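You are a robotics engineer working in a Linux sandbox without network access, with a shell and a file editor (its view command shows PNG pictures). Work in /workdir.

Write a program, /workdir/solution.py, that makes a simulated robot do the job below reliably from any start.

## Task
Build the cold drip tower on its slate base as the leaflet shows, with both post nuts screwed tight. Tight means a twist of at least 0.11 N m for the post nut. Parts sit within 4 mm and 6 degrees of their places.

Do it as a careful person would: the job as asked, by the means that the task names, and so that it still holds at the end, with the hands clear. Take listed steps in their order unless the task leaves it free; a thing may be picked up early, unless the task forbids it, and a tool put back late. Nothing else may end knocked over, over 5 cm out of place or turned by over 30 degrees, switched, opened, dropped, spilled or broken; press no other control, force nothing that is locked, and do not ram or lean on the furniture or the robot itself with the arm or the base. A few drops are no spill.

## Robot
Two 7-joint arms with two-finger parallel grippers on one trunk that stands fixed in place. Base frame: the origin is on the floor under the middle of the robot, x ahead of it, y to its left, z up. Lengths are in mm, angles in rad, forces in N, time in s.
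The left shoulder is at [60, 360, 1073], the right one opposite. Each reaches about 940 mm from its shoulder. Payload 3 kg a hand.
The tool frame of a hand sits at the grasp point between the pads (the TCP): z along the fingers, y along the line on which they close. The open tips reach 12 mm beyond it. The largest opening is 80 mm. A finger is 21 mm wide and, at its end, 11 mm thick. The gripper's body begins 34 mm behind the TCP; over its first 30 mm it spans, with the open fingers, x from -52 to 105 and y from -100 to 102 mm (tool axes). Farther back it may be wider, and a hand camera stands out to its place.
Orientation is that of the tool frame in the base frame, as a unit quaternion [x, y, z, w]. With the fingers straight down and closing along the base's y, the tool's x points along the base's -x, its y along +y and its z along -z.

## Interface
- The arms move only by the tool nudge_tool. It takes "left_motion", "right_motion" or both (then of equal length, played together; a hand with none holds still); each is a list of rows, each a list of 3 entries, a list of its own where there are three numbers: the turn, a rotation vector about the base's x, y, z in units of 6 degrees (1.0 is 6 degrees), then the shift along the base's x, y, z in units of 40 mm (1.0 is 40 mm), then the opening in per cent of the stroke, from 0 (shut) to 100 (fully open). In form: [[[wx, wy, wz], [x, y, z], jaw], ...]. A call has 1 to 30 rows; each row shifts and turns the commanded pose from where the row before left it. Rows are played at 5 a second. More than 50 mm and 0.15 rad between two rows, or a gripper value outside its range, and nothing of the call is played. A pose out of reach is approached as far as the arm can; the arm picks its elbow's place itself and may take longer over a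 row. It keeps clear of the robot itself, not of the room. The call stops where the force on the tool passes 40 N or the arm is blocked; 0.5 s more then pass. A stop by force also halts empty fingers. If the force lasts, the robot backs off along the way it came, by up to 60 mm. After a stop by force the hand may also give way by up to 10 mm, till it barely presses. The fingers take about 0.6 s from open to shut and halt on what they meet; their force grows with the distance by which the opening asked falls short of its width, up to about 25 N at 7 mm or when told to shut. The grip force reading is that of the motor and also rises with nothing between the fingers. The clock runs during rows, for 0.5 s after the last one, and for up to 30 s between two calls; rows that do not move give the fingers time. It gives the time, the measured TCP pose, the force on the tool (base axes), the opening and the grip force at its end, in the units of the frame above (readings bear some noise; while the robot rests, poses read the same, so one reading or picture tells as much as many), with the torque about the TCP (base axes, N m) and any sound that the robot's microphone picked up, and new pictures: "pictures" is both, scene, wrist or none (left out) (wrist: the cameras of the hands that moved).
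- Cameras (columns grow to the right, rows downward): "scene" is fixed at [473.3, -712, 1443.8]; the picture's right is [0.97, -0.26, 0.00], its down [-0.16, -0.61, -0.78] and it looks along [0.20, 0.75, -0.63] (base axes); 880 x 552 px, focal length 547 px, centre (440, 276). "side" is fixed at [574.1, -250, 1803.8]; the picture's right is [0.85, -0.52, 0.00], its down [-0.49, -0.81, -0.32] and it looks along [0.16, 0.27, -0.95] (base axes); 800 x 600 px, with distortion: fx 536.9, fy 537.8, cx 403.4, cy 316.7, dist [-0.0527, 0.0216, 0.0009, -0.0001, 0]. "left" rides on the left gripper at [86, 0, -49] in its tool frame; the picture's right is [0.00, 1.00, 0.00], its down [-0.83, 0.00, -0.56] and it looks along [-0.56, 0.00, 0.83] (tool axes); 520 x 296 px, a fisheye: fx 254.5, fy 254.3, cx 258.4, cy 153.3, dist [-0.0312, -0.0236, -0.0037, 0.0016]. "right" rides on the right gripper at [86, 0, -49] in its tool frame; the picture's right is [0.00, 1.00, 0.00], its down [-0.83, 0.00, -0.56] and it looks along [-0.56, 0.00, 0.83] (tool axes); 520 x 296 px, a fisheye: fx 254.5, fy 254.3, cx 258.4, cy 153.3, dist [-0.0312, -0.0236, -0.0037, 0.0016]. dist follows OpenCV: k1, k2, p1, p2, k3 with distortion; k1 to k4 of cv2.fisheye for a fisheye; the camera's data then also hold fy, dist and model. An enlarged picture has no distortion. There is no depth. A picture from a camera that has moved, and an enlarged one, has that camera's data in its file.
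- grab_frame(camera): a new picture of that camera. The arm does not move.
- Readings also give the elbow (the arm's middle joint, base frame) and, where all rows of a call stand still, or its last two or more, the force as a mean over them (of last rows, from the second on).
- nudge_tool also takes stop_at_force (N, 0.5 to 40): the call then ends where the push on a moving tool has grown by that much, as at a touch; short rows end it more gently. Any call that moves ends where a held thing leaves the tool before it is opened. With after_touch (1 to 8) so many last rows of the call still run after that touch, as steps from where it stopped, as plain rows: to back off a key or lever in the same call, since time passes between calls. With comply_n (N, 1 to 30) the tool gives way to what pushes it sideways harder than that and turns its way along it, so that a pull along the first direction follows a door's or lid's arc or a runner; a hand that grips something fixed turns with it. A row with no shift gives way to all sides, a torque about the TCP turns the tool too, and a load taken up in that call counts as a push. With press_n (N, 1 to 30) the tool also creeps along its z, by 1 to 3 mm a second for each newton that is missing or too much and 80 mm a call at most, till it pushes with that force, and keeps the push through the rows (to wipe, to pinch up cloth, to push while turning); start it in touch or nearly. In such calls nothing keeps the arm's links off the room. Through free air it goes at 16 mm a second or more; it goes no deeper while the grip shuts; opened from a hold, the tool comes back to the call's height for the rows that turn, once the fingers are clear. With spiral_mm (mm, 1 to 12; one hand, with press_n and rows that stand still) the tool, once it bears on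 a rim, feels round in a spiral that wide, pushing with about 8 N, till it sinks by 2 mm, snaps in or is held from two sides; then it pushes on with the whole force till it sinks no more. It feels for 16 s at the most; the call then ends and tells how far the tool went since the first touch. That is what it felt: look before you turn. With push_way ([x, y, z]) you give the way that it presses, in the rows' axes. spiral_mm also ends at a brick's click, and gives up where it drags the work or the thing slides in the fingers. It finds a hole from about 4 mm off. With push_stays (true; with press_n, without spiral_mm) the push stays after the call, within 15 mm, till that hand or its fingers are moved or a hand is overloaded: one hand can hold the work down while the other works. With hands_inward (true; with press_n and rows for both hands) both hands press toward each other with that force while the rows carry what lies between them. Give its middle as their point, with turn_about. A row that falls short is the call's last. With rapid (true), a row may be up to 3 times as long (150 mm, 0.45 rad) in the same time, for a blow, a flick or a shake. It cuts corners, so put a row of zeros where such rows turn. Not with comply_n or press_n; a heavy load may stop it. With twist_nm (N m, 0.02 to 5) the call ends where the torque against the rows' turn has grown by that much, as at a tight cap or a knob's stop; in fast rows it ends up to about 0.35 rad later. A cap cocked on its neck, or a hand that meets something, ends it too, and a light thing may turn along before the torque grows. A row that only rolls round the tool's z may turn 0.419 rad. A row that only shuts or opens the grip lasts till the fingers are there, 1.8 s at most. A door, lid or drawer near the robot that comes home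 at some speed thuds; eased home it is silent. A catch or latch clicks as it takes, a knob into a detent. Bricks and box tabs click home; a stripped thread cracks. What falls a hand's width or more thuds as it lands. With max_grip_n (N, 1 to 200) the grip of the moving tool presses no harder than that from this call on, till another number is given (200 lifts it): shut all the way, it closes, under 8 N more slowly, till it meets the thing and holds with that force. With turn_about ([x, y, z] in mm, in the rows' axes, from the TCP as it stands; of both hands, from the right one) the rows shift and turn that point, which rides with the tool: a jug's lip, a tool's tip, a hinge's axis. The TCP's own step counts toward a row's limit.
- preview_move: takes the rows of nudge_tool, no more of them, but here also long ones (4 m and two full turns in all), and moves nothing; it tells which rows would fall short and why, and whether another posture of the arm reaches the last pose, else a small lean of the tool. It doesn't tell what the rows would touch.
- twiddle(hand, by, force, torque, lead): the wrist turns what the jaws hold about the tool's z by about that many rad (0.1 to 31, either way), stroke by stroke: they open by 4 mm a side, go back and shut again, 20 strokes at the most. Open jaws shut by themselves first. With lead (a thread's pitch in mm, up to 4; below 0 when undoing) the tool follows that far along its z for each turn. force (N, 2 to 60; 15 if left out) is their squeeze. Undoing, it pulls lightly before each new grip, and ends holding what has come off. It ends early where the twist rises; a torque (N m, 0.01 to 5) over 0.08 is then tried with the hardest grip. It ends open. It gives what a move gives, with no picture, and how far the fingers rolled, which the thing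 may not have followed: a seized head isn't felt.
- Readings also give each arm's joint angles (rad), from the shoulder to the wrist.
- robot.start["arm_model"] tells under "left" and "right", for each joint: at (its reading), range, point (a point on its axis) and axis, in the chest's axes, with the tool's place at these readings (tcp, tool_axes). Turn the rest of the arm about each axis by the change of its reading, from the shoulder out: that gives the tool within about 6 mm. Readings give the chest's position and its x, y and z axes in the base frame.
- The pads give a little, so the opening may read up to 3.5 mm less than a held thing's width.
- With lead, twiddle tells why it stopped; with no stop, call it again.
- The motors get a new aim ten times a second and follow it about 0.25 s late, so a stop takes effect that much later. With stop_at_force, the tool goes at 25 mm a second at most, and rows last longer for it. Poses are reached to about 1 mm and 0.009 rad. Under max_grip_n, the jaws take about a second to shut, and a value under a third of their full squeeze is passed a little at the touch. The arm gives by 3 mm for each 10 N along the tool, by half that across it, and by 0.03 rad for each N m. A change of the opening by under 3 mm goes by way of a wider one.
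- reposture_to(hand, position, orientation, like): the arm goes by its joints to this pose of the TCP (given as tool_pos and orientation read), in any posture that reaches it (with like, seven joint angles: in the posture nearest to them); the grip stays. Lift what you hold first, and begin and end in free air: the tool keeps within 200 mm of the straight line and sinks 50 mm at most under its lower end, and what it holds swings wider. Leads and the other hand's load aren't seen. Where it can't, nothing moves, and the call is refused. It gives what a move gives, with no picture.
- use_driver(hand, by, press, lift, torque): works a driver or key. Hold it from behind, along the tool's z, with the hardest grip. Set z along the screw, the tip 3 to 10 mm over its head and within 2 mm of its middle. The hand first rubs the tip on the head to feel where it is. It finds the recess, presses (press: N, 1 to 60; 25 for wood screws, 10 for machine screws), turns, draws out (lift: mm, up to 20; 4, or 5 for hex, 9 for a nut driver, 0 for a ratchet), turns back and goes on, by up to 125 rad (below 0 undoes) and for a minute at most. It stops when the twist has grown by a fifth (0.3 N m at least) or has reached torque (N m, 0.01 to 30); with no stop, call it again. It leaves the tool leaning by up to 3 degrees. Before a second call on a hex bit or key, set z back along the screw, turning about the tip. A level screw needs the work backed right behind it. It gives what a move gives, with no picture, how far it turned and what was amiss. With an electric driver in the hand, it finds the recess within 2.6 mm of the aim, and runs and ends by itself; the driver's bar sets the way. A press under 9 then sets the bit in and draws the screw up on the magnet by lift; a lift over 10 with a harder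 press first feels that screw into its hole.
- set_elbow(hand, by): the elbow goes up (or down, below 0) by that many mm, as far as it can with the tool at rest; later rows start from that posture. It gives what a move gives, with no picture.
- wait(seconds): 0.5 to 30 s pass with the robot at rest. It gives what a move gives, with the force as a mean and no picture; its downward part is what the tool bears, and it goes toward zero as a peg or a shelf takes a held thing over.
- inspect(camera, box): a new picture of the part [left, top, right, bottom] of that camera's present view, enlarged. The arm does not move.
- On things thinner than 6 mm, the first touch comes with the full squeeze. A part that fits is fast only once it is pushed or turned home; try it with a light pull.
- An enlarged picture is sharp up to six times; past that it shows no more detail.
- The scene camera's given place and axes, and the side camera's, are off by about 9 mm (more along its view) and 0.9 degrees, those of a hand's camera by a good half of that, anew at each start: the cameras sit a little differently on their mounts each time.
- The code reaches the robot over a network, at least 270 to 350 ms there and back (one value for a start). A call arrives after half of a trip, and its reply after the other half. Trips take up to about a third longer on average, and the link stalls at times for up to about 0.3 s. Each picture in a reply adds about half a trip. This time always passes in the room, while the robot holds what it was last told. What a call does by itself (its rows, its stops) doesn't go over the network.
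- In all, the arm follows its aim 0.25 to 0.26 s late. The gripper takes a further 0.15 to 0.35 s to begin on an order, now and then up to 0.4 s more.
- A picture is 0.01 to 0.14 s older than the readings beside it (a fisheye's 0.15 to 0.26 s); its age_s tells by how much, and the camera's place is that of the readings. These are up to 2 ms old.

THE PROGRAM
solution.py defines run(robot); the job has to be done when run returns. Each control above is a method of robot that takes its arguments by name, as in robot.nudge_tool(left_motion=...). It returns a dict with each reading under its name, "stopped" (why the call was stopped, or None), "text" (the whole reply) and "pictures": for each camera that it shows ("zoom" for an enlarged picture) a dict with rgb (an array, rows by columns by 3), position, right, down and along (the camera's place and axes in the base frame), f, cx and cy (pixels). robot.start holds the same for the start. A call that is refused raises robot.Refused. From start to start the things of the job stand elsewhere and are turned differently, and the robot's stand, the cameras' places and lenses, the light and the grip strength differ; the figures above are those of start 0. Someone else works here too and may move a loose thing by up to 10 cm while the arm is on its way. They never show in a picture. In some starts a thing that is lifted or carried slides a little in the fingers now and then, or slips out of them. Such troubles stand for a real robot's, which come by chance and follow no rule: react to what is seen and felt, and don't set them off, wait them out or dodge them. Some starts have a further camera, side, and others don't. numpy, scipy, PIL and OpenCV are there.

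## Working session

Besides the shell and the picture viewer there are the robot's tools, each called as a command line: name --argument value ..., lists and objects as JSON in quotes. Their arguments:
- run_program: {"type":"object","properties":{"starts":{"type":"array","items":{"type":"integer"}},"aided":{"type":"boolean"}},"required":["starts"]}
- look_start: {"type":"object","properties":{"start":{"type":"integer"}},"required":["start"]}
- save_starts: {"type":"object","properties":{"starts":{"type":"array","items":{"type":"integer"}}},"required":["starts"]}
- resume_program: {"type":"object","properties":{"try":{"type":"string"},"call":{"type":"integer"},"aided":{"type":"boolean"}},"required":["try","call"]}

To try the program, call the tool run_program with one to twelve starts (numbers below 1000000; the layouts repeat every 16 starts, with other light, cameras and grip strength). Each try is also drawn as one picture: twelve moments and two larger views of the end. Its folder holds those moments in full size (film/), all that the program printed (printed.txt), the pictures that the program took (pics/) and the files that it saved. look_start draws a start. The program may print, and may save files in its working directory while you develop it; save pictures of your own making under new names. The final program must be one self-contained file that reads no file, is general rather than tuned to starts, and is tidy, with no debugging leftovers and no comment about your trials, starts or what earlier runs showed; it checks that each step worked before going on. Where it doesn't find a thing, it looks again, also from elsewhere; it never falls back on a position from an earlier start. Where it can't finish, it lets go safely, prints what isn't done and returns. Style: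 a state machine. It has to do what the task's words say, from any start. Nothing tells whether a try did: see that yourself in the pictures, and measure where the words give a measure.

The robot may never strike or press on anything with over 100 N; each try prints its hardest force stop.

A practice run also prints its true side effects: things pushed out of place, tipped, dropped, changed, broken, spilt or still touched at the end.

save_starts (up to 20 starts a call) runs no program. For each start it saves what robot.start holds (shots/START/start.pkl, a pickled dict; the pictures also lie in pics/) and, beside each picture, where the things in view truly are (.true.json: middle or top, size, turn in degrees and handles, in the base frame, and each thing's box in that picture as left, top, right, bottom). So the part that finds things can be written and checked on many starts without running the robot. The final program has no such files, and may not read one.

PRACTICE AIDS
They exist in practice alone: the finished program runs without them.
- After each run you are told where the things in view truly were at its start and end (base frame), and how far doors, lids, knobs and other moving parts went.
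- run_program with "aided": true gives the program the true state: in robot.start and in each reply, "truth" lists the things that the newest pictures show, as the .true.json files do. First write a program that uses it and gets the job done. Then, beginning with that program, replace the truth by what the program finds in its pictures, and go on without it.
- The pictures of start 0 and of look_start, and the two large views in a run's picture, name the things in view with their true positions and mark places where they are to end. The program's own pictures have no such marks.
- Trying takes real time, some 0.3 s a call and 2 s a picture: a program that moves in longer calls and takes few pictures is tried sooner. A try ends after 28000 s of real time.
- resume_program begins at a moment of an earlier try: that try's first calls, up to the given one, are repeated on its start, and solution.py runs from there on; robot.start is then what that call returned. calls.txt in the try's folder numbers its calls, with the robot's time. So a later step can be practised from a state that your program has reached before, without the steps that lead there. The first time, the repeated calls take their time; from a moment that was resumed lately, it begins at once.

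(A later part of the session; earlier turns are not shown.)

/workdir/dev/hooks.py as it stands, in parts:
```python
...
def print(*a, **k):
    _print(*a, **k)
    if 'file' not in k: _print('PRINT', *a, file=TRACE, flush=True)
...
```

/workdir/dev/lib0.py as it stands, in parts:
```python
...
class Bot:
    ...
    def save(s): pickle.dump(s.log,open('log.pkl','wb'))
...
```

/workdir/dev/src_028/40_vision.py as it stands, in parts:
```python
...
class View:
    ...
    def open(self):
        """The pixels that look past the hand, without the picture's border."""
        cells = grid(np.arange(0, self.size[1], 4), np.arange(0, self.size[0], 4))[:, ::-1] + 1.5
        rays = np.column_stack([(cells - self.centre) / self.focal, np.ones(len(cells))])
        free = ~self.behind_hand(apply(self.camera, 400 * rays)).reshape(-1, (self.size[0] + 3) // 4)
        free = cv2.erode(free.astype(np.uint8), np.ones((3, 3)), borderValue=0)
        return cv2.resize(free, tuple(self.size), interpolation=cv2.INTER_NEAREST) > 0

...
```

run_program --starts '[1001,1002,1003,1004,1005,1006,1007,1008,1009,1010,1011,1012]'

```text
start 1001: the program ran to its end; ended at 1259 s after 508 calls; force stops 0; side effects: none; picture: runs/030_start1001/film.png
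truly, at the start (base frame, mm): dark post middle [825.0, 285.0, 831.0], turned -90.0 degrees; pale post middle [745.0, 285.0, 819.0], turned -90.0 degrees; tower shelf middle [825.0, 85.0, 763.0], turned -90.0 degrees; dark post middle [825.0, -365.0, 831.0], turned -90.0 degrees; pale post middle [745.0, -365.0, 819.0], turned -90.0 degrees; tower shelf middle [825.0, -165.0, 763.0], turned -90.0 degrees; amber carafe middle [572.0, 315.0, 787.0], turned -13.0 degrees; carafe funnel middle [683.0, 289.0, 756.0], turned 12.0 degrees; brew glass middle [710.0, 125.0, 783.0], turned -90.0 degrees; coffee basket middle [559.0, -8.0, 772.0], turned 111.0 degrees; copper spreader middle [661.0, -403.0, 759.0], turned -64.0 degrees; blue water tank middle [710.0, -205.0, 793.0], turned -90.0 degrees; tank lid middle [565.0, -360.0, 757.0], turned -131.0 degrees; drip needle middle [605.0, -281.0, 799.0], turned -90.0 degrees; post nut middle [815.0, 243.0, 758.0], turned 107.0 degrees; post nut middle [857.0, -285.0, 758.0], turned -90.0 degrees
truly, at the end (base frame, mm): dark post middle [666.0, 33.0, 837.0], turned -115.0 degrees; pale post middle [666.0, 33.0, 977.0], turned -138.0 degrees; tower shelf middle [665.0, -40.0, 1029.0], turned -91.0 degrees; dark post middle [665.0, -115.0, 837.0], turned -58.0 degrees; pale post middle [665.0, -114.0, 977.0], turned -124.0 degrees; tower shelf middle [666.0, -40.0, 901.0], turned -90.0 degrees; amber carafe middle [665.0, -39.0, 817.0], turned -14.0 degrees; carafe funnel middle [665.0, -39.0, 857.0], turned -27.0 degrees; brew glass middle [666.0, -41.0, 921.0], turned -35.0 degrees; coffee basket middle [666.0, -40.0, 942.0], turned 46.0 degrees; copper spreader middle [665.0, -40.0, 970.0], turned 169.0 degrees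; blue water tank middle [665.0, -40.0, 1059.0], turned -121.0 degrees; tank lid middle [665.0, -41.0, 1106.0], turned -180.0 degrees; drip needle middle [665.0, -41.0, 1080.0], turned -162.0 degrees; post nut middle [666.0, 33.0, 1044.0], turned 10.0 degrees; post nut middle [665.0, -114.0, 1044.0], turned 106.0 degrees
the tower is built

start 1002: the program ran to its end; ended at 1427 s after 555 calls; force stops 0; side effects: none; picture: runs/030_start1002/film.png
truly, at the start (base frame, mm): dark post middle [825.0, 285.0, 831.0], turned -90.0 degrees; pale post middle [745.0, 285.0, 819.0], turned -90.0 degrees; tower shelf middle [825.0, 85.0, 763.0], turned -90.0 degrees; dark post middle [825.0, -365.0, 831.0], turned -90.0 degrees; pale post middle [745.0, -365.0, 819.0], turned -90.0 degrees; tower shelf middle [825.0, -165.0, 763.0], turned -90.0 degrees; amber carafe middle [555.0, 32.0, 787.0], turned 172.0 degrees; carafe funnel middle [713.0, 183.0, 756.0], turned -67.0 degrees; brew glass middle [617.0, 116.0, 783.0], turned -137.0 degrees; coffee basket middle [842.0, 225.0, 772.0], turned -165.0 degrees; copper spreader middle [884.0, -416.0, 759.0], turned -22.0 degrees; blue water tank middle [710.0, -205.0, 793.0], turned -90.0 degrees; tank lid middle [570.0, -396.0, 757.0], turned 24.0 degrees; drip needle middle [605.0, -281.0, 799.0], turned -90.0 degrees; post nut middle [756.0, -31.0, 758.0], turned -153.0 degrees; post nut middle [915.0, -254.0, 758.0], turned 179.0 degrees
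truly, at the end (base frame, mm): dark post middle [666.0, 34.0, 837.0], turned -114.0 degrees; pale post middle [666.0, 33.0, 977.0], turned -141.0 degrees; tower shelf middle [665.0, -40.0, 1029.0], turned -90.0 degrees; dark post middle [666.0, -113.0, 837.0], turned -60.0 degrees; pale post middle [665.0, -113.0, 977.0], turned -121.0 degrees; tower shelf middle [666.0, -39.0, 901.0], turned -90.0 degrees; amber carafe middle [666.0, -40.0, 817.0], turned 124.0 degrees; carafe funnel middle [666.0, -40.0, 857.0], turned 158.0 degrees; brew glass middle [666.0, -40.0, 921.0], turned -89.0 degrees; coffee basket middle [666.0, -40.0, 942.0], turned -138.0 degrees; copper spreader middle [666.0, -40.0, 970.0], turned -76.0 degrees; blue water tank middle [665.0, -41.0, 1059.0], turned -122.0 degrees; tank lid middle [666.0, -40.0, 1106.0], turned -49.0 degrees; drip needle middle [666.0, -40.0, 1080.0], turned -155.0 degrees; post nut middle [666.0, 33.0, 1044.0], turned -142.0 degrees; post nut middle [665.0, -113.0, 1044.0], turned 116.0 degrees
the tower is built

start 1003: the program ran to its end; ended at 1447 s after 564 calls; force stops 0; side effects: none; picture: runs/030_start1003/film.png
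truly, at the start (base frame, mm): dark post middle [825.0, 235.0, 831.0], turned -90.0 degrees; pale post middle [745.0, 235.0, 819.0], turned -90.0 degrees; tower shelf middle [825.0, 35.0, 763.0], turned -90.0 degrees; dark post middle [825.0, -415.0, 831.0], turned -90.0 degrees; pale post middle [745.0, -415.0, 819.0], turned -90.0 degrees; tower shelf middle [825.0, -215.0, 763.0], turned -90.0 degrees; amber carafe middle [605.0, 65.0, 787.0], turned -90.0 degrees; carafe funnel middle [611.0, 180.0, 756.0], turned 180.0 degrees; brew glass middle [914.0, 109.0, 783.0], turned 39.0 degrees; coffee basket middle [539.0, 138.0, 772.0], turned 173.0 degrees; copper spreader middle [556.0, -38.0, 759.0], turned -65.0 degrees; blue water tank middle [632.0, -463.0, 793.0], turned -61.0 degrees; tank lid middle [541.0, -311.0, 757.0], turned 25.0 degrees; drip needle middle [605.0, -331.0, 799.0], turned -90.0 degrees; post nut middle [849.0, 305.0, 750.0], turned -126.0 degrees; post nut middle [548.0, -141.0, 758.0], turned 162.0 degrees
truly, at the end (base frame, mm): dark post middle [666.0, -16.0, 837.0], turned 157.0 degrees; pale post middle [666.0, -17.0, 977.0], turned -143.0 degrees; tower shelf middle [665.0, -91.0, 1029.0], turned -90.0 degrees; dark post middle [666.0, -164.0, 837.0], turned -66.0 degrees; pale post middle [666.0, -164.0, 977.0], turned -120.0 degrees; tower shelf middle [666.0, -90.0, 901.0], turned 90.0 degrees; amber carafe middle [665.0, -89.0, 817.0], turned -46.0 degrees; carafe funnel middle [665.0, -90.0, 857.0], turned -116.0 degrees; brew glass middle [666.0, -90.0, 921.0], turned 67.0 degrees; coffee basket middle [665.0, -89.0, 942.0], turned 69.0 degrees; copper spreader middle [665.0, -89.0, 970.0], turned -130.0 degrees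; blue water tank middle [665.0, -91.0, 1059.0], turned -60.0 degrees; tank lid middle [665.0, -91.0, 1106.0], turned 55.0 degrees; drip needle middle [665.0, -91.0, 1080.0], turned -138.0 degrees; post nut middle [666.0, -164.0, 1044.0], turned 122.0 degrees; post nut middle [666.0, -17.0, 1044.0], turned -40.0 degrees
lift: the left hand has lost what it held
lift: the left hand has lost what it held
the tower is built

start 1004: the program ran to its end; ended at 1385 s after 523 calls; force stops 0; side effects: none; picture: runs/030_start1004/film.png
truly, at the start (base frame, mm): dark post middle [825.0, 385.0, 831.0], turned -90.0 degrees; pale post middle [745.0, 385.0, 819.0], turned -90.0 degrees; tower shelf middle [825.0, 185.0, 763.0], turned -90.0 degrees; dark post middle [825.0, -265.0, 831.0], turned -90.0 degrees; pale post middle [745.0, -265.0, 819.0], turned -90.0 degrees; tower shelf middle [825.0, -65.0, 763.0], turned -90.0 degrees; amber carafe middle [685.0, 321.0, 787.0], turned 96.0 degrees; carafe funnel middle [567.0, 216.0, 756.0], turned -17.0 degrees; brew glass middle [888.0, 375.0, 783.0], turned 176.0 degrees; coffee basket middle [591.0, 402.0, 772.0], turned 118.0 degrees; copper spreader middle [736.0, -148.0, 759.0], turned -179.0 degrees; blue water tank middle [562.0, 86.0, 793.0], turned -90.0 degrees; tank lid middle [539.0, -57.0, 757.0], turned 174.0 degrees; drip needle middle [605.0, -181.0, 799.0], turned -90.0 degrees; post nut middle [757.0, 298.0, 758.0], turned -167.0 degrees; post nut middle [898.0, -292.0, 758.0], turned -162.0 degrees
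truly, at the end (base frame, mm): dark post middle [666.0, 134.0, 837.0], turned -115.0 degrees; pale post middle [666.0, 134.0, 977.0], turned -156.0 degrees; tower shelf middle [666.0, 61.0, 901.0], turned 90.0 degrees; dark post middle [665.0, -14.0, 837.0], turned -66.0 degrees; pale post middle [665.0, -14.0, 977.0], turned -129.0 degrees; tower shelf middle [666.0, 59.0, 1029.0], turned -90.0 degrees; amber carafe middle [666.0, 60.0, 817.0], turned 27.0 degrees; carafe funnel middle [666.0, 60.0, 857.0], turned -9.0 degrees; brew glass middle [666.0, 61.0, 921.0], turned 68.0 degrees; coffee basket middle [666.0, 61.0, 942.0], turned 101.0 degrees; copper spreader middle [666.0, 62.0, 970.0], turned -4.0 degrees; blue water tank middle [666.0, 59.0, 1059.0], turned -138.0 degrees; tank lid middle [665.0, 59.0, 1106.0], turned 125.0 degrees; drip needle middle [666.0, 59.0, 1080.0], turned -138.0 degrees; post nut middle [666.0, 134.0, 1044.0], turned 56.0 degrees; post nut middle [665.0, -14.0, 1044.0], turned 114.0 degrees
the tower is built

start 1005: the program ran to its end; ended at 1437 s after 551 calls; force stops 0; side effects: none; picture: runs/030_start1005/film.png
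truly, at the start (base frame, mm): dark post middle [825.0, 285.0, 831.0], turned -90.0 degrees; pale post middle [745.0, 285.0, 819.0], turned -90.0 degrees; tower shelf middle [825.0, 85.0, 763.0], turned -90.0 degrees; dark post middle [825.0, -365.0, 831.0], turned -90.0 degrees; pale post middle [745.0, -365.0, 819.0], turned -90.0 degrees; tower shelf middle [825.0, -165.0, 763.0], turned -90.0 degrees; amber carafe middle [552.0, 77.0, 787.0], turned -23.0 degrees; carafe funnel middle [648.0, 328.0, 756.0], turned 51.0 degrees; brew glass middle [912.0, 329.0, 783.0], turned 73.0 degrees; coffee basket middle [546.0, 204.0, 772.0], turned 149.0 degrees; copper spreader middle [683.0, -298.0, 759.0], turned -176.0 degrees; blue water tank middle [564.0, -390.0, 793.0], turned 45.0 degrees; tank lid middle [598.0, -219.0, 757.0], turned -92.0 degrees; drip needle middle [605.0, -281.0, 799.0], turned -90.0 degrees; post nut middle [885.0, 125.0, 758.0], turned -16.0 degrees; post nut middle [759.0, -63.0, 758.0], turned 56.0 degrees
truly, at the end (base frame, mm): dark post middle [666.0, 34.0, 837.0], turned -107.0 degrees; pale post middle [666.0, 35.0, 977.0], turned -157.0 degrees; tower shelf middle [665.0, -40.0, 1029.0], turned -90.0 degrees; dark post middle [665.0, -113.0, 837.0], turned -66.0 degrees; pale post middle [665.0, -113.0, 977.0], turned -137.0 degrees; tower shelf middle [666.0, -39.0, 901.0], turned 90.0 degrees; amber carafe middle [665.0, -40.0, 817.0], turned -26.0 degrees; carafe funnel middle [665.0, -40.0, 857.0], turned 35.0 degrees; brew glass middle [666.0, -40.0, 921.0], turned 4.0 degrees; coffee basket middle [665.0, -40.0, 942.0], turned -132.0 degrees; copper spreader middle [665.0, -39.0, 970.0], turned -64.0 degrees; blue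 water tank middle [664.0, -39.0, 1059.0], turned 51.0 degrees; tank lid middle [665.0, -39.0, 1106.0], turned -100.0 degrees; drip needle middle [665.0, -38.0, 1080.0], turned -162.0 degrees; post nut middle [665.0, -113.0, 1044.0], turned -113.0 degrees; post nut middle [666.0, 35.0, 1044.0], turned 88.0 degrees
the tower is built

start 1006: the program ran to its end; ended at 1477 s after 564 calls; force stops 0; side effects: none; picture: runs/030_start1006/film.png
truly, at the start (base frame, mm): dark post middle [825.0, 335.0, 831.0], turned -90.0 degrees; pale post middle [745.0, 335.0, 819.0], turned -90.0 degrees; tower shelf middle [825.0, 135.0, 763.0], turned -90.0 degrees; dark post middle [825.0, -315.0, 831.0], turned -90.0 degrees; pale post middle [745.0, -315.0, 819.0], turned -90.0 degrees; tower shelf middle [825.0, -115.0, 763.0], turned -90.0 degrees; amber carafe middle [590.0, 173.0, 787.0], turned 90.0 degrees; carafe funnel middle [544.0, 56.0, 756.0], turned 147.0 degrees; brew glass middle [914.0, 63.0, 783.0], turned -114.0 degrees; coffee basket middle [667.0, 198.0, 772.0], turned -161.0 degrees; copper spreader middle [908.0, -248.0, 759.0], turned 68.0 degrees; blue water tank middle [599.0, -155.0, 793.0], turned -94.0 degrees; tank lid middle [566.0, -291.0, 757.0], turned 114.0 degrees; drip needle middle [605.0, -231.0, 799.0], turned -90.0 degrees; post nut middle [893.0, 309.0, 758.0], turned 170.0 degrees; post nut middle [764.0, -173.0, 758.0], turned -81.0 degrees
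truly, at the end (base frame, mm): dark post middle [666.0, 84.0, 837.0], turned -114.0 degrees; pale post middle [666.0, 84.0, 977.0], turned -140.0 degrees; tower shelf middle [665.0, 11.0, 901.0], turned -91.0 degrees; dark post middle [665.0, -64.0, 837.0], turned -66.0 degrees; pale post middle [665.0, -64.0, 977.0], turned -121.0 degrees; tower shelf middle [665.0, 10.0, 1029.0], turned -90.0 degrees; amber carafe middle [664.0, 10.0, 817.0], turned 53.0 degrees; carafe funnel middle [665.0, 11.0, 857.0], turned -156.0 degrees; brew glass middle [665.0, 11.0, 921.0], turned 70.0 degrees; coffee basket middle [665.0, 11.0, 942.0], turned -145.0 degrees; copper spreader middle [664.0, 12.0, 970.0], turned 27.0 degrees; blue water tank middle [665.0, 11.0, 1059.0], turned -109.0 degrees; tank lid middle [665.0, 10.0, 1106.0], turned 74.0 degrees; drip needle middle [665.0, 11.0, 1080.0], turned -170.0 degrees; post nut middle [665.0, -64.0, 1044.0], turned -19.0 degrees; post nut middle [666.0, 84.0, 1044.0], turned 50.0 degrees
the tower is built

start 1007: the program ran to its end; ended at 1474 s after 570 calls; force stops 0; side effects: none; picture: runs/030_start1007/film.png
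truly, at the start (base frame, mm): dark post middle [825.0, 285.0, 831.0], turned -90.0 degrees; pale post middle [745.0, 285.0, 819.0], turned -90.0 degrees; tower shelf middle [825.0, 85.0, 763.0], turned -90.0 degrees; dark post middle [825.0, -365.0, 831.0], turned -90.0 degrees; pale post middle [745.0, -365.0, 819.0], turned -90.0 degrees; tower shelf middle [825.0, -165.0, 763.0], turned -90.0 degrees; amber carafe middle [561.0, 5.0, 787.0], turned -82.0 degrees; carafe funnel middle [550.0, 142.0, 756.0], turned -50.0 degrees; brew glass middle [710.0, 125.0, 783.0], turned -90.0 degrees; coffee basket middle [885.0, 220.0, 772.0], turned 2.0 degrees; copper spreader middle [911.0, -332.0, 759.0], turned -45.0 degrees; blue water tank middle [710.0, -257.0, 793.0], turned -105.0 degrees; tank lid middle [631.0, -227.0, 757.0], turned 1.0 degrees; drip needle middle [605.0, -281.0, 799.0], turned -90.0 degrees; post nut middle [648.0, 351.0, 751.0], turned -77.0 degrees; post nut middle [622.0, -347.0, 758.0], turned 152.0 degrees
truly, at the end (base frame, mm): dark post middle [666.0, 35.0, 837.0], turned -115.0 degrees; pale post middle [666.0, 34.0, 977.0], turned -139.0 degrees; tower shelf middle [666.0, -41.0, 1029.0], turned -91.0 degrees; dark post middle [665.0, -114.0, 837.0], turned -60.0 degrees; pale post middle [665.0, -113.0, 977.0], turned -138.0 degrees; tower shelf middle [666.0, -40.0, 901.0], turned 90.0 degrees; amber carafe middle [665.0, -39.0, 817.0], turned -115.0 degrees; carafe funnel middle [666.0, -40.0, 857.0], turned -50.0 degrees; brew glass middle [666.0, -40.0, 921.0], turned -34.0 degrees; coffee basket middle [665.0, -40.0, 942.0], turned 113.0 degrees; copper spreader middle [666.0, -39.0, 970.0], turned -1.0 degrees;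 blue water tank middle [667.0, -41.0, 1059.0], turned -177.0 degrees; tank lid middle [666.0, -41.0, 1106.0], turned 72.0 degrees; drip needle middle [666.0, -41.0, 1080.0], turned -168.0 degrees; post nut middle [666.0, 34.0, 1044.0], turned 17.0 degrees; post nut middle [665.0, -113.0, 1044.0], turned -18.0 degrees
the tower is built

start 1008: the program ran to its end; ended at 1390 s after 542 calls; force stops 0; side effects: none; picture: runs/030_start1008/film.png
truly, at the start (base frame, mm): dark post middle [825.0, 335.0, 831.0], turned -90.0 degrees; pale post middle [745.0, 335.0, 819.0], turned -90.0 degrees; tower shelf middle [825.0, 135.0, 763.0], turned -90.0 degrees; dark post middle [825.0, -315.0, 831.0], turned -90.0 degrees; pale post middle [745.0, -315.0, 819.0], turned -90.0 degrees; tower shelf middle [825.0, -115.0, 763.0], turned -90.0 degrees; amber carafe middle [588.0, 195.0, 787.0], turned 41.0 degrees; carafe funnel middle [541.0, 32.0, 756.0], turned 147.0 degrees; brew glass middle [580.0, 347.0, 783.0], turned -55.0 degrees; coffee basket middle [689.0, 366.0, 772.0], turned 171.0 degrees; copper spreader middle [665.0, -293.0, 759.0], turned 70.0 degrees; blue water tank middle [710.0, -155.0, 793.0], turned -90.0 degrees; tank lid middle [571.0, -304.0, 757.0], turned 64.0 degrees; drip needle middle [605.0, -231.0, 799.0], turned -90.0 degrees; post nut middle [870.0, 404.0, 750.0], turned 98.0 degrees; post nut middle [890.0, -345.0, 758.0], turned 50.0 degrees
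truly, at the end (base frame, mm): dark post middle [666.0, 84.0, 837.0], turned -114.0 degrees; pale post middle [666.0, 84.0, 977.0], turned -147.0 degrees; tower shelf middle [665.0, 11.0, 901.0], turned -91.0 degrees; dark post middle [665.0, -64.0, 837.0], turned -65.0 degrees; pale post middle [665.0, -64.0, 977.0], turned -124.0 degrees; tower shelf middle [665.0, 10.0, 1029.0], turned -91.0 degrees; amber carafe middle [665.0, 10.0, 817.0], turned 39.0 degrees; carafe funnel middle [665.0, 9.0, 857.0], turned 107.0 degrees; brew glass middle [665.0, 11.0, 921.0], turned -55.0 degrees; coffee basket middle [666.0, 11.0, 942.0], turned 134.0 degrees; copper spreader middle [666.0, 11.0, 970.0], turned -122.0 degrees; blue water tank middle [665.0, 10.0, 1059.0], turned -137.0 degrees; tank lid middle [664.0, 10.0, 1106.0], turned 16.0 degrees; drip needle middle [665.0, 10.0, 1080.0], turned -170.0 degrees; post nut middle [665.0, -64.0, 1044.0], turned -31.0 degrees; post nut middle [666.0, 84.0, 1044.0], turned -68.0 degrees
draw_in: the left hand has lost what it held
the tower is built

start 1009: the program ran to its end; ended at 1433 s after 549 calls; force stops 0; side effects: none; picture: runs/030_start1009/film.png
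truly, at the start (base frame, mm): dark post middle [825.0, 385.0, 831.0], turned -90.0 degrees; pale post middle [745.0, 385.0, 819.0], turned -90.0 degrees; tower shelf middle [825.0, 185.0, 763.0], turned -90.0 degrees; dark post middle [825.0, -265.0, 831.0], turned -90.0 degrees; pale post middle [745.0, -265.0, 819.0], turned -90.0 degrees; tower shelf middle [825.0, -65.0, 763.0], turned -90.0 degrees; amber carafe middle [539.0, 173.0, 787.0], turned -139.0 degrees; carafe funnel middle [597.0, 363.0, 756.0], turned -21.0 degrees; brew glass middle [546.0, 35.0, 783.0], turned -148.0 degrees; coffee basket middle [908.0, 322.0, 772.0], turned 137.0 degrees; copper spreader middle [686.0, -265.0, 759.0], turned -64.0 degrees; blue water tank middle [710.0, -105.0, 793.0], turned -90.0 degrees; tank lid middle [542.0, -208.0, 757.0], turned -73.0 degrees; drip needle middle [605.0, -181.0, 799.0], turned -90.0 degrees; post nut middle [716.0, 286.0, 758.0], turned -129.0 degrees; post nut middle [619.0, -264.0, 758.0], turned -90.0 degrees
truly, at the end (base frame, mm): dark post middle [666.0, 133.0, 837.0], turned -113.0 degrees; pale post middle [666.0, 133.0, 977.0], turned -141.0 degrees; tower shelf middle [665.0, 60.0, 901.0], turned 90.0 degrees; dark post middle [665.0, -14.0, 837.0], turned -66.0 degrees; pale post middle [665.0, -15.0, 977.0], turned -137.0 degrees; tower shelf middle [665.0, 60.0, 1029.0], turned -90.0 degrees; amber carafe middle [665.0, 60.0, 817.0], turned -143.0 degrees; carafe funnel middle [665.0, 60.0, 857.0], turned -37.0 degrees; brew glass middle [664.0, 60.0, 921.0], turned 164.0 degrees; coffee basket middle [664.0, 59.0, 942.0], turned 15.0 degrees; copper spreader middle [664.0, 60.0, 970.0], turned 87.0 degrees; blue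 water tank middle [665.0, 61.0, 1059.0], turned -138.0 degrees; tank lid middle [666.0, 60.0, 1106.0], turned -145.0 degrees; drip needle middle [665.0, 61.0, 1080.0], turned -138.0 degrees; post nut middle [666.0, 133.0, 1044.0], turned -123.0 degrees; post nut middle [665.0, -15.0, 1044.0], turned 41.0 degrees
the tower is built

start 1010: the program ran to its end; ended at 1590 s after 590 calls; force stops 0; side effects: none; picture: runs/030_start1010/film.png
truly, at the start (base frame, mm): dark post middle [825.0, 285.0, 831.0], turned -90.0 degrees; pale post middle [745.0, 285.0, 819.0], turned -90.0 degrees; tower shelf middle [825.0, 85.0, 763.0], turned -90.0 degrees; dark post middle [825.0, -365.0, 831.0], turned -90.0 degrees; pale post middle [745.0, -365.0, 819.0], turned -90.0 degrees; tower shelf middle [825.0, -165.0, 763.0], turned -90.0 degrees; amber carafe middle [611.0, 124.0, 787.0], turned 102.0 degrees; carafe funnel middle [561.0, 269.0, 756.0], turned -58.0 degrees; brew glass middle [910.0, -87.0, 783.0], turned 87.0 degrees; coffee basket middle [720.0, 198.0, 772.0], turned -178.0 degrees; copper spreader middle [606.0, -366.0, 759.0], turned -92.0 degrees; blue water tank middle [554.0, -124.0, 793.0], turned -173.0 degrees; tank lid middle [701.0, -292.0, 757.0], turned 158.0 degrees; drip needle middle [605.0, -281.0, 799.0], turned -90.0 degrees; post nut middle [653.0, 336.0, 758.0], turned 50.0 degrees; post nut middle [534.0, -222.0, 758.0], turned 146.0 degrees
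truly, at the end (base frame, mm): dark post middle [666.0, 34.0, 837.0], turned -104.0 degrees; pale post middle [666.0, 34.0, 977.0], turned -147.0 degrees; tower shelf middle [665.0, -40.0, 1029.0], turned -90.0 degrees; dark post middle [665.0, -114.0, 837.0], turned -75.0 degrees; pale post middle [665.0, -115.0, 977.0], turned -141.0 degrees; tower shelf middle [666.0, -40.0, 901.0], turned 90.0 degrees; amber carafe middle [665.0, -40.0, 817.0], turned 100.0 degrees; carafe funnel middle [665.0, -40.0, 857.0], turned -131.0 degrees; brew glass middle [666.0, -40.0, 921.0], turned -129.0 degrees; coffee basket middle [666.0, -39.0, 942.0], turned -170.0 degrees; copper spreader middle [666.0, -39.0, 970.0], turned 129.0 degrees; blue water tank middle [665.0, -41.0, 1059.0], turned -132.0 degrees; tank lid middle [665.0, -41.0, 1106.0], turned 58.0 degrees; drip needle middle [665.0, -41.0, 1080.0], turned -161.0 degrees; post nut middle [666.0, 34.0, 1044.0], turned -110.0 degrees; post nut middle [665.0, -115.0, 1044.0], turned -69.0 degrees
carry: the right hand has lost what it held
the tower is built

start 1011: the program ran to its end; ended at 1477 s after 534 calls; force stops 0; side effects: none; picture: runs/030_start1011/film.png
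truly, at the start (base frame, mm): dark post middle [825.0, 335.0, 831.0], turned -90.0 degrees; pale post middle [745.0, 335.0, 819.0], turned -90.0 degrees; tower shelf middle [825.0, 135.0, 763.0], turned -90.0 degrees; dark post middle [825.0, -315.0, 831.0], turned -90.0 degrees; pale post middle [745.0, -315.0, 819.0], turned -90.0 degrees; tower shelf middle [825.0, -115.0, 763.0], turned -90.0 degrees; amber carafe middle [635.0, 187.0, 787.0], turned 169.0 degrees; carafe funnel middle [574.0, 362.0, 756.0], turned -73.0 degrees; brew glass middle [710.0, 175.0, 783.0], turned -90.0 degrees; coffee basket middle [674.0, 275.0, 772.0], turned -180.0 degrees; copper spreader middle [746.0, -234.0, 759.0], turned 81.0 degrees; blue water tank middle [897.0, -307.0, 793.0], turned 94.0 degrees; tank lid middle [564.0, -45.0, 757.0], turned 91.0 degrees; drip needle middle [605.0, -231.0, 799.0], turned -90.0 degrees; post nut middle [668.0, 375.0, 758.0], turned 110.0 degrees; post nut middle [537.0, -163.0, 758.0], turned 178.0 degrees
truly, at the end (base frame, mm): dark post middle [666.0, 85.0, 837.0], turned -115.0 degrees; pale post middle [666.0, 84.0, 977.0], turned -145.0 degrees; tower shelf middle [664.0, 9.0, 1029.0], turned -91.0 degrees; dark post middle [665.0, -64.0, 837.0], turned -58.0 degrees; pale post middle [664.0, -64.0, 977.0], turned -124.0 degrees; tower shelf middle [665.0, 11.0, 901.0], turned -91.0 degrees; amber carafe middle [664.0, 10.0, 817.0], turned 106.0 degrees; carafe funnel middle [664.0, 10.0, 857.0], turned -89.0 degrees; brew glass middle [666.0, 11.0, 921.0], turned -35.0 degrees; coffee basket middle [666.0, 11.0, 942.0], turned 162.0 degrees; copper spreader middle [666.0, 11.0, 970.0], turned -55.0 degrees; blue water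 tank middle [664.0, 10.0, 1059.0], turned 138.0 degrees; tank lid middle [664.0, 10.0, 1106.0], turned 43.0 degrees; drip needle middle [664.0, 11.0, 1080.0], turned -170.0 degrees; post nut middle [664.0, -64.0, 1044.0], turned -11.0 degrees; post nut middle [666.0, 84.0, 1044.0], turned 8.0 degrees
the tower is built

start 1012: the program ran to its end; ended at 1486 s after 577 calls; force stops 0; side effects: none; picture: runs/030_start1012/film.png
truly, at the start (base frame, mm): dark post middle [825.0, 335.0, 831.0], turned -90.0 degrees; pale post middle [745.0, 335.0, 819.0], turned -90.0 degrees; tower shelf middle [825.0, 135.0, 763.0], turned -90.0 degrees; dark post middle [825.0, -315.0, 831.0], turned -90.0 degrees; pale post middle [745.0, -315.0, 819.0], turned -90.0 degrees; tower shelf middle [825.0, -115.0, 763.0], turned -90.0 degrees; amber carafe middle [554.0, 60.0, 787.0], turned -94.0 degrees; carafe funnel middle [565.0, 304.0, 756.0], turned 64.0 degrees; brew glass middle [636.0, 172.0, 783.0], turned 66.0 degrees; coffee basket middle [831.0, 402.0, 769.0], turned 85.0 degrees; copper spreader middle [680.0, -274.0, 759.0], turned 2.0 degrees; blue water tank middle [574.0, -293.0, 793.0], turned 104.0 degrees; tank lid middle [558.0, -170.0, 757.0], turned -161.0 degrees; drip needle middle [605.0, -231.0, 799.0], turned -90.0 degrees; post nut middle [699.0, 239.0, 758.0], turned 62.0 degrees; post nut middle [703.0, -354.0, 758.0], turned -27.0 degrees
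truly, at the end (base frame, mm): dark post middle [666.0, 84.0, 837.0], turned -114.0 degrees; pale post middle [666.0, 84.0, 977.0], turned -132.0 degrees; tower shelf middle [666.0, 11.0, 901.0], turned -90.0 degrees; dark post middle [666.0, -64.0, 837.0], turned -66.0 degrees; pale post middle [666.0, -63.0, 977.0], turned -128.0 degrees; tower shelf middle [666.0, 9.0, 1029.0], turned -91.0 degrees; amber carafe middle [665.0, 10.0, 817.0], turned -114.0 degrees; carafe funnel middle [664.0, 10.0, 857.0], turned 48.0 degrees; brew glass middle [665.0, 11.0, 921.0], turned 89.0 degrees; coffee basket middle [666.0, 11.0, 942.0], turned 67.0 degrees; copper spreader middle [666.0, 11.0, 970.0], turned -55.0 degrees; blue water tank middle [666.0, 10.0, 1059.0], turned 90.0 degrees; tank lid middle [666.0, 11.0, 1106.0], turned 179.0 degrees; drip needle middle [667.0, 11.0, 1080.0], turned -171.0 degrees; post nut middle [666.0, 84.0, 1044.0], turned -53.0 degrees; post nut middle [666.0, -63.0, 1044.0], turned -141.0 degrees
approach: the tank is not where it was
the tower is built
```

```bash
cd /workdir; md5sum solution.py runs/030_start1001/solution.py; ls runs/030_start1010 runs/030_start1010/film; ls runs/030_start1010/pics | wc -l;  ls runs/030_start1010/pics | head; python3 - <<'E'
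from PIL import Image, ImageDraw
import glob
W=Image.new('RGB',(4*400,3*420))
for k,s in enumerate(range(1001,1013)):
    f=sorted(glob.glob(f'runs/030_start{s}/film/*'))
    im=Image.open(f'runs/030_start{s}/film.png').convert('RGB')
    fs=[x for x in f if x.endswith('png') or x.endswith('jpg')]
    im=Image.open(fs[-1]).convert('RGB'); w,h=im.size
    if k==0: print(fs[-3:],im.size)
    c=im.crop((int(w*.36),int(h*.15),int(w*.36)+int(h*.78*400/420),int(h*.93))).resize((400,420),Image.LANCZOS)
    ImageDraw.Draw(c).text((5,5),str(s),fill='yellow'); W.paste(c,(k%4*400,k//4*420))
W.save('dev/m.png')
E
```

```text
fec7189516222826f5f6d8302544bba7  solution.py
fec7189516222826f5f6d8302544bba7  runs/030_start1001/solution.py
runs/030_start1010:
calls.txt
film
film.png
pics
printed.txt
solution.py

runs/030_start1010/film:
00_0s.png
01_45s.png
02_91s.png
03_138s.png
04_231s.png
05_366s.png
06_535s.png
07_739s.png
08_1014s.png
09_1186s.png
10_1388s.png
11_1590s.png
332
000_left.json
000_left.png
000_right.json
000_right.png
000_scene.json
000_scene.png
000_side.json
000_side.png
005_zoom.json
005_zoom.png
['runs/030_start1001/film/09_952s.png', 'runs/030_start1001/film/10_1120s.png', 'runs/030_start1001/film/11_1259s.png'] (640, 400)
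```

View /workdir/dev/m.png

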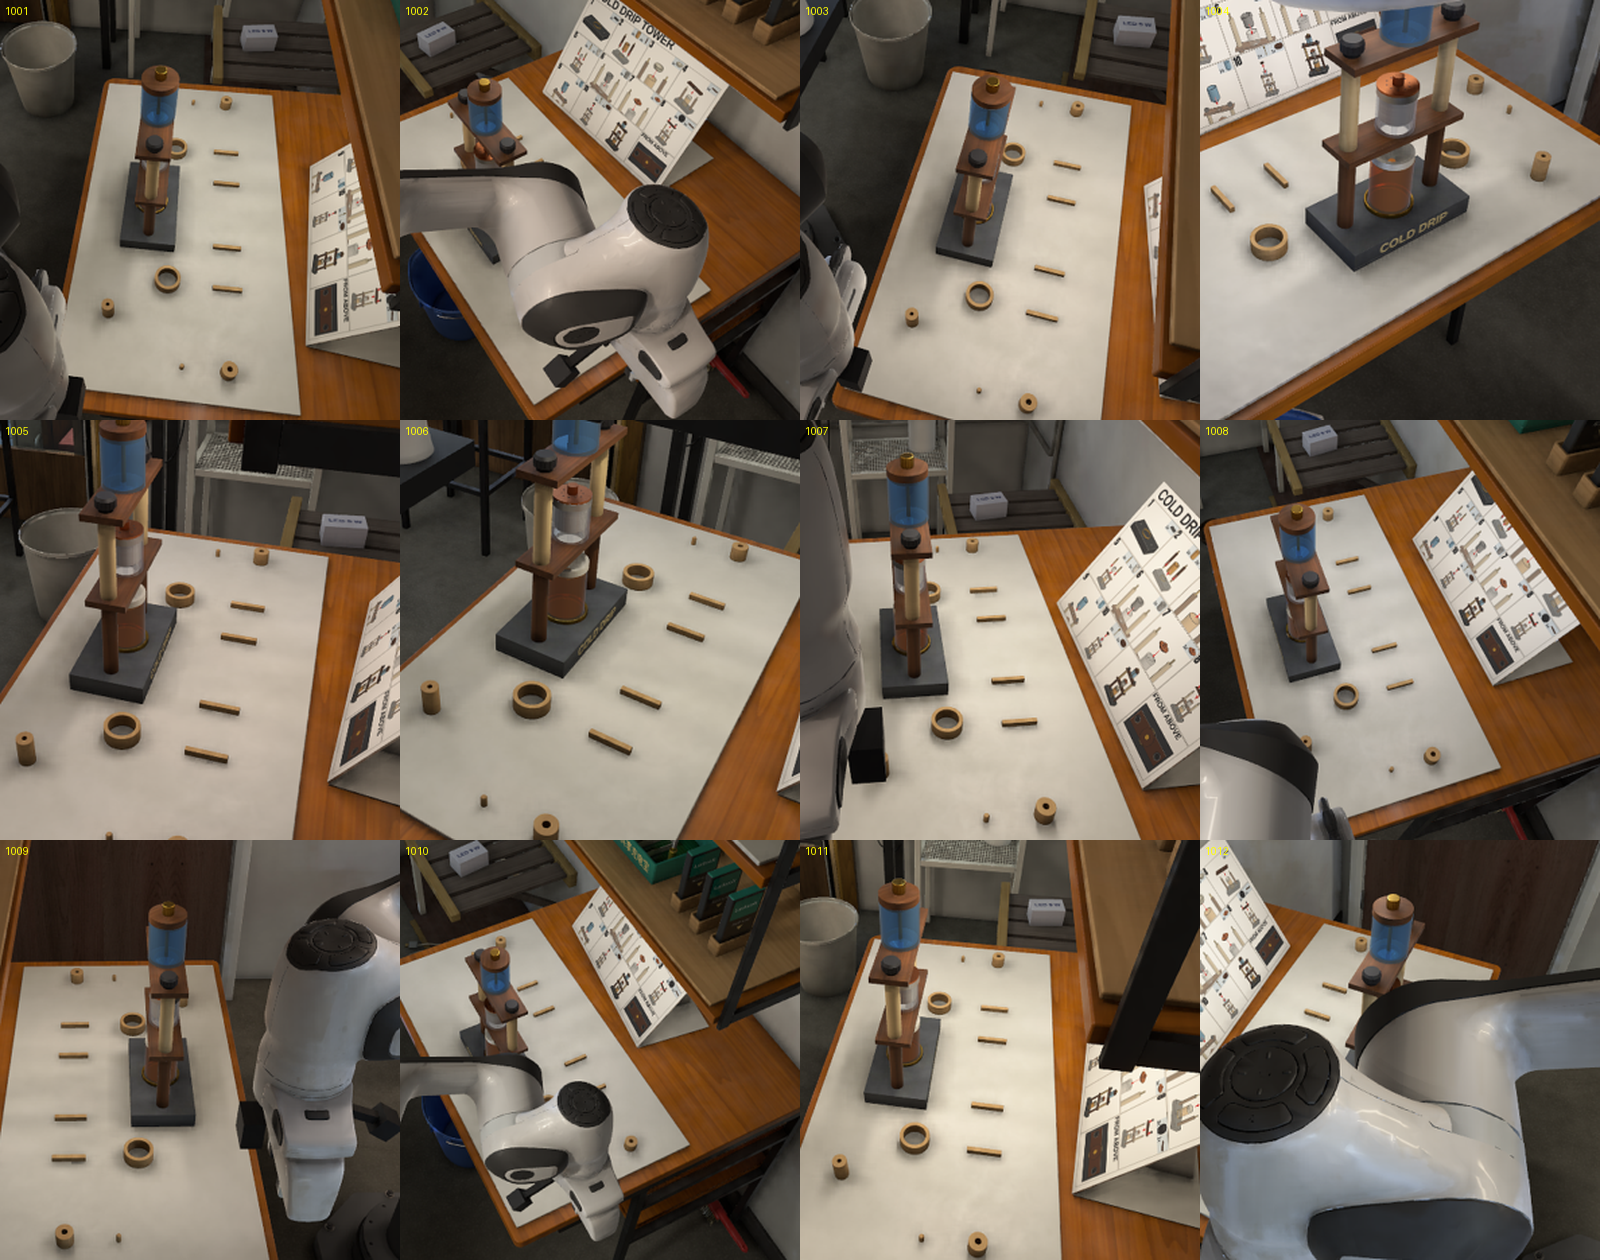

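View /workdir/runs/030_start1010/film.png

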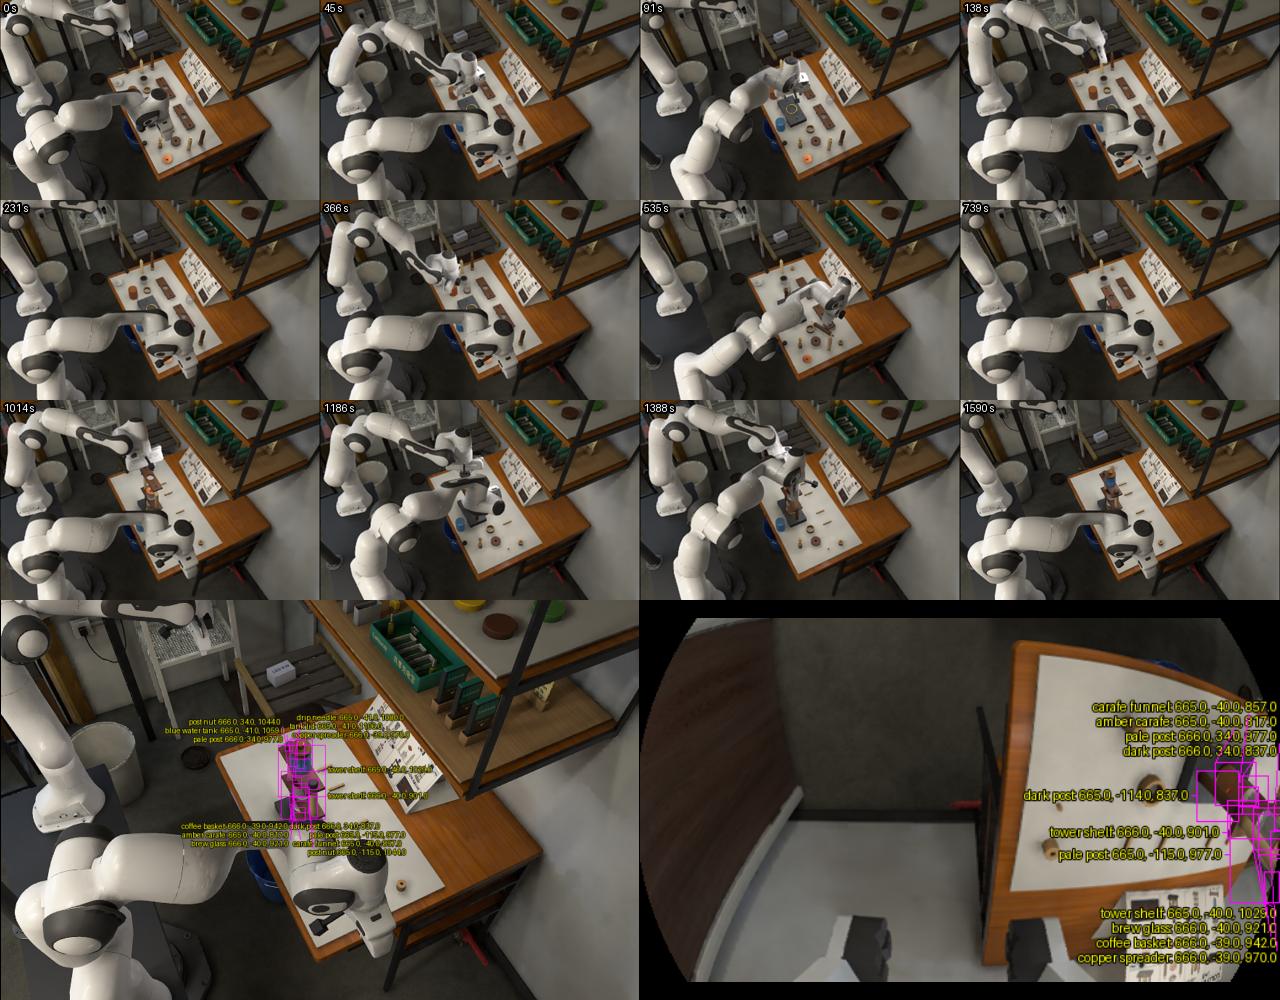

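```bash
cd /workdir && md5sum solution.py dev/solution_030.py && wc -l solution.py && python3 -m py_compile solution.py && echo compiles && echo "--- file access / aids / debugging:" && grep -nE "open\(|pickle|imwrite|imread|np\.(save|load)|\.save\(|truth|import os|environ|breakpoint|pdb|TODO|DEBUG" solution.py; echo "--- comments on trials:"; grep -niE "(#|\"\"\").*\b(trial|batch|start [0-9]|earlier run|run [0-9])" solution.py; echo "--- imports:"; grep -nE "^(import|from) " solution.py; echo "--- twist constants:"; grep -niE "twist|TIGHT" solution.py | head -40; echo "--- folders:"; ls
```

```text
fec7189516222826f5f6d8302544bba7  solution.py
fec7189516222826f5f6d8302544bba7  dev/solution_030.py
2035 solution.py
compiles
--- file access / aids / debugging:
--- comments on trials:
--- imports:
8:import contextlib
9:import itertools
10:from dataclasses import dataclass
11:from functools import cached_property
13:import cv2
14:import numpy as np
15:from scipy.optimize import least_squares
16:from scipy.sparse.csgraph import dijkstra
17:from scipy.spatial.transform import Rotation
--- twist constants:
703:        twist = np.arccos(np.clip(-dot(unit(across(axis, forearm)), unit(across(top, forearm))), -1, 1))
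707:        angles = np.min([bend - 0.25, 2.6 - bend, 2.0 - twist, self.ROLL_RANGE - 0.12 - np.abs(roll)], axis=0)
1070:        """Moves to a pose round whatever is in the way; an arm that twists on the way is set right first."""
1618:NUT_PUSH, NUT_SNUG, NUT_TIGHT = 7.0, 0.16, 0.3
1630:        self.seated, self.tight, self.vetted, self.suspects = {}, set(), [], []
1644:        undone += ["tightening a nut" for _ in self.slack_nuts()]
1648:        return [step for step in self.seated if step.kind == "nut" and step not in self.tight]
1909:    def stroke(self, angle, step, twist):
1910:        """Takes the nut anew and turns it, pushing so that its post stays; tells whether it met that twist."""
1916:        return bool(arm.roll(angle, step, press_n=NUT_PUSH, twist_nm=twist))
1921:                return self.tighten
1924:    def tighten(self):
1925:        """Turns on to a firm twist; should the pads slip first, the nut has to bear the lesser one again."""
1926:        if not (self.stroke(2.0, 0.15, NUT_TIGHT) or self.stroke(0.6, 0.15, NUT_SNUG)):
1927:            raise Trouble("the nut does not come tight")
1928:        self.tight.add(self.job.step)
1952:                self.tight.discard(step)
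2029:        self.tight.discard(job.step)
--- folders:
__pycache__
dev
pics
runs
shots
solution.py
src
start0
```

```bash
cd /workdir && for f in $(find . -name printed.txt -path '*030*' | sort); do echo "== $f"; tail -n 12 "$f" | cut -c1-220; done
```

```text
== ./runs/030_start1001/printed.txt
the tower is built
== ./runs/030_start1002/printed.txt
the tower is built
== ./runs/030_start1003/printed.txt
lift: the left hand has lost what it held
lift: the left hand has lost what it held
the tower is built
== ./runs/030_start1004/printed.txt
the tower is built
== ./runs/030_start1005/printed.txt
the tower is built
== ./runs/030_start1006/printed.txt
the tower is built
== ./runs/030_start1007/printed.txt
the tower is built
== ./runs/030_start1008/printed.txt
draw_in: the left hand has lost what it held
the tower is built
== ./runs/030_start1009/printed.txt
the tower is built
== ./runs/030_start1010/printed.txt
carry: the right hand has lost what it held
the tower is built
== ./runs/030_start1011/printed.txt
the tower is built
== ./runs/030_start1012/printed.txt
approach: the tank is not where it was
the tower is built
```

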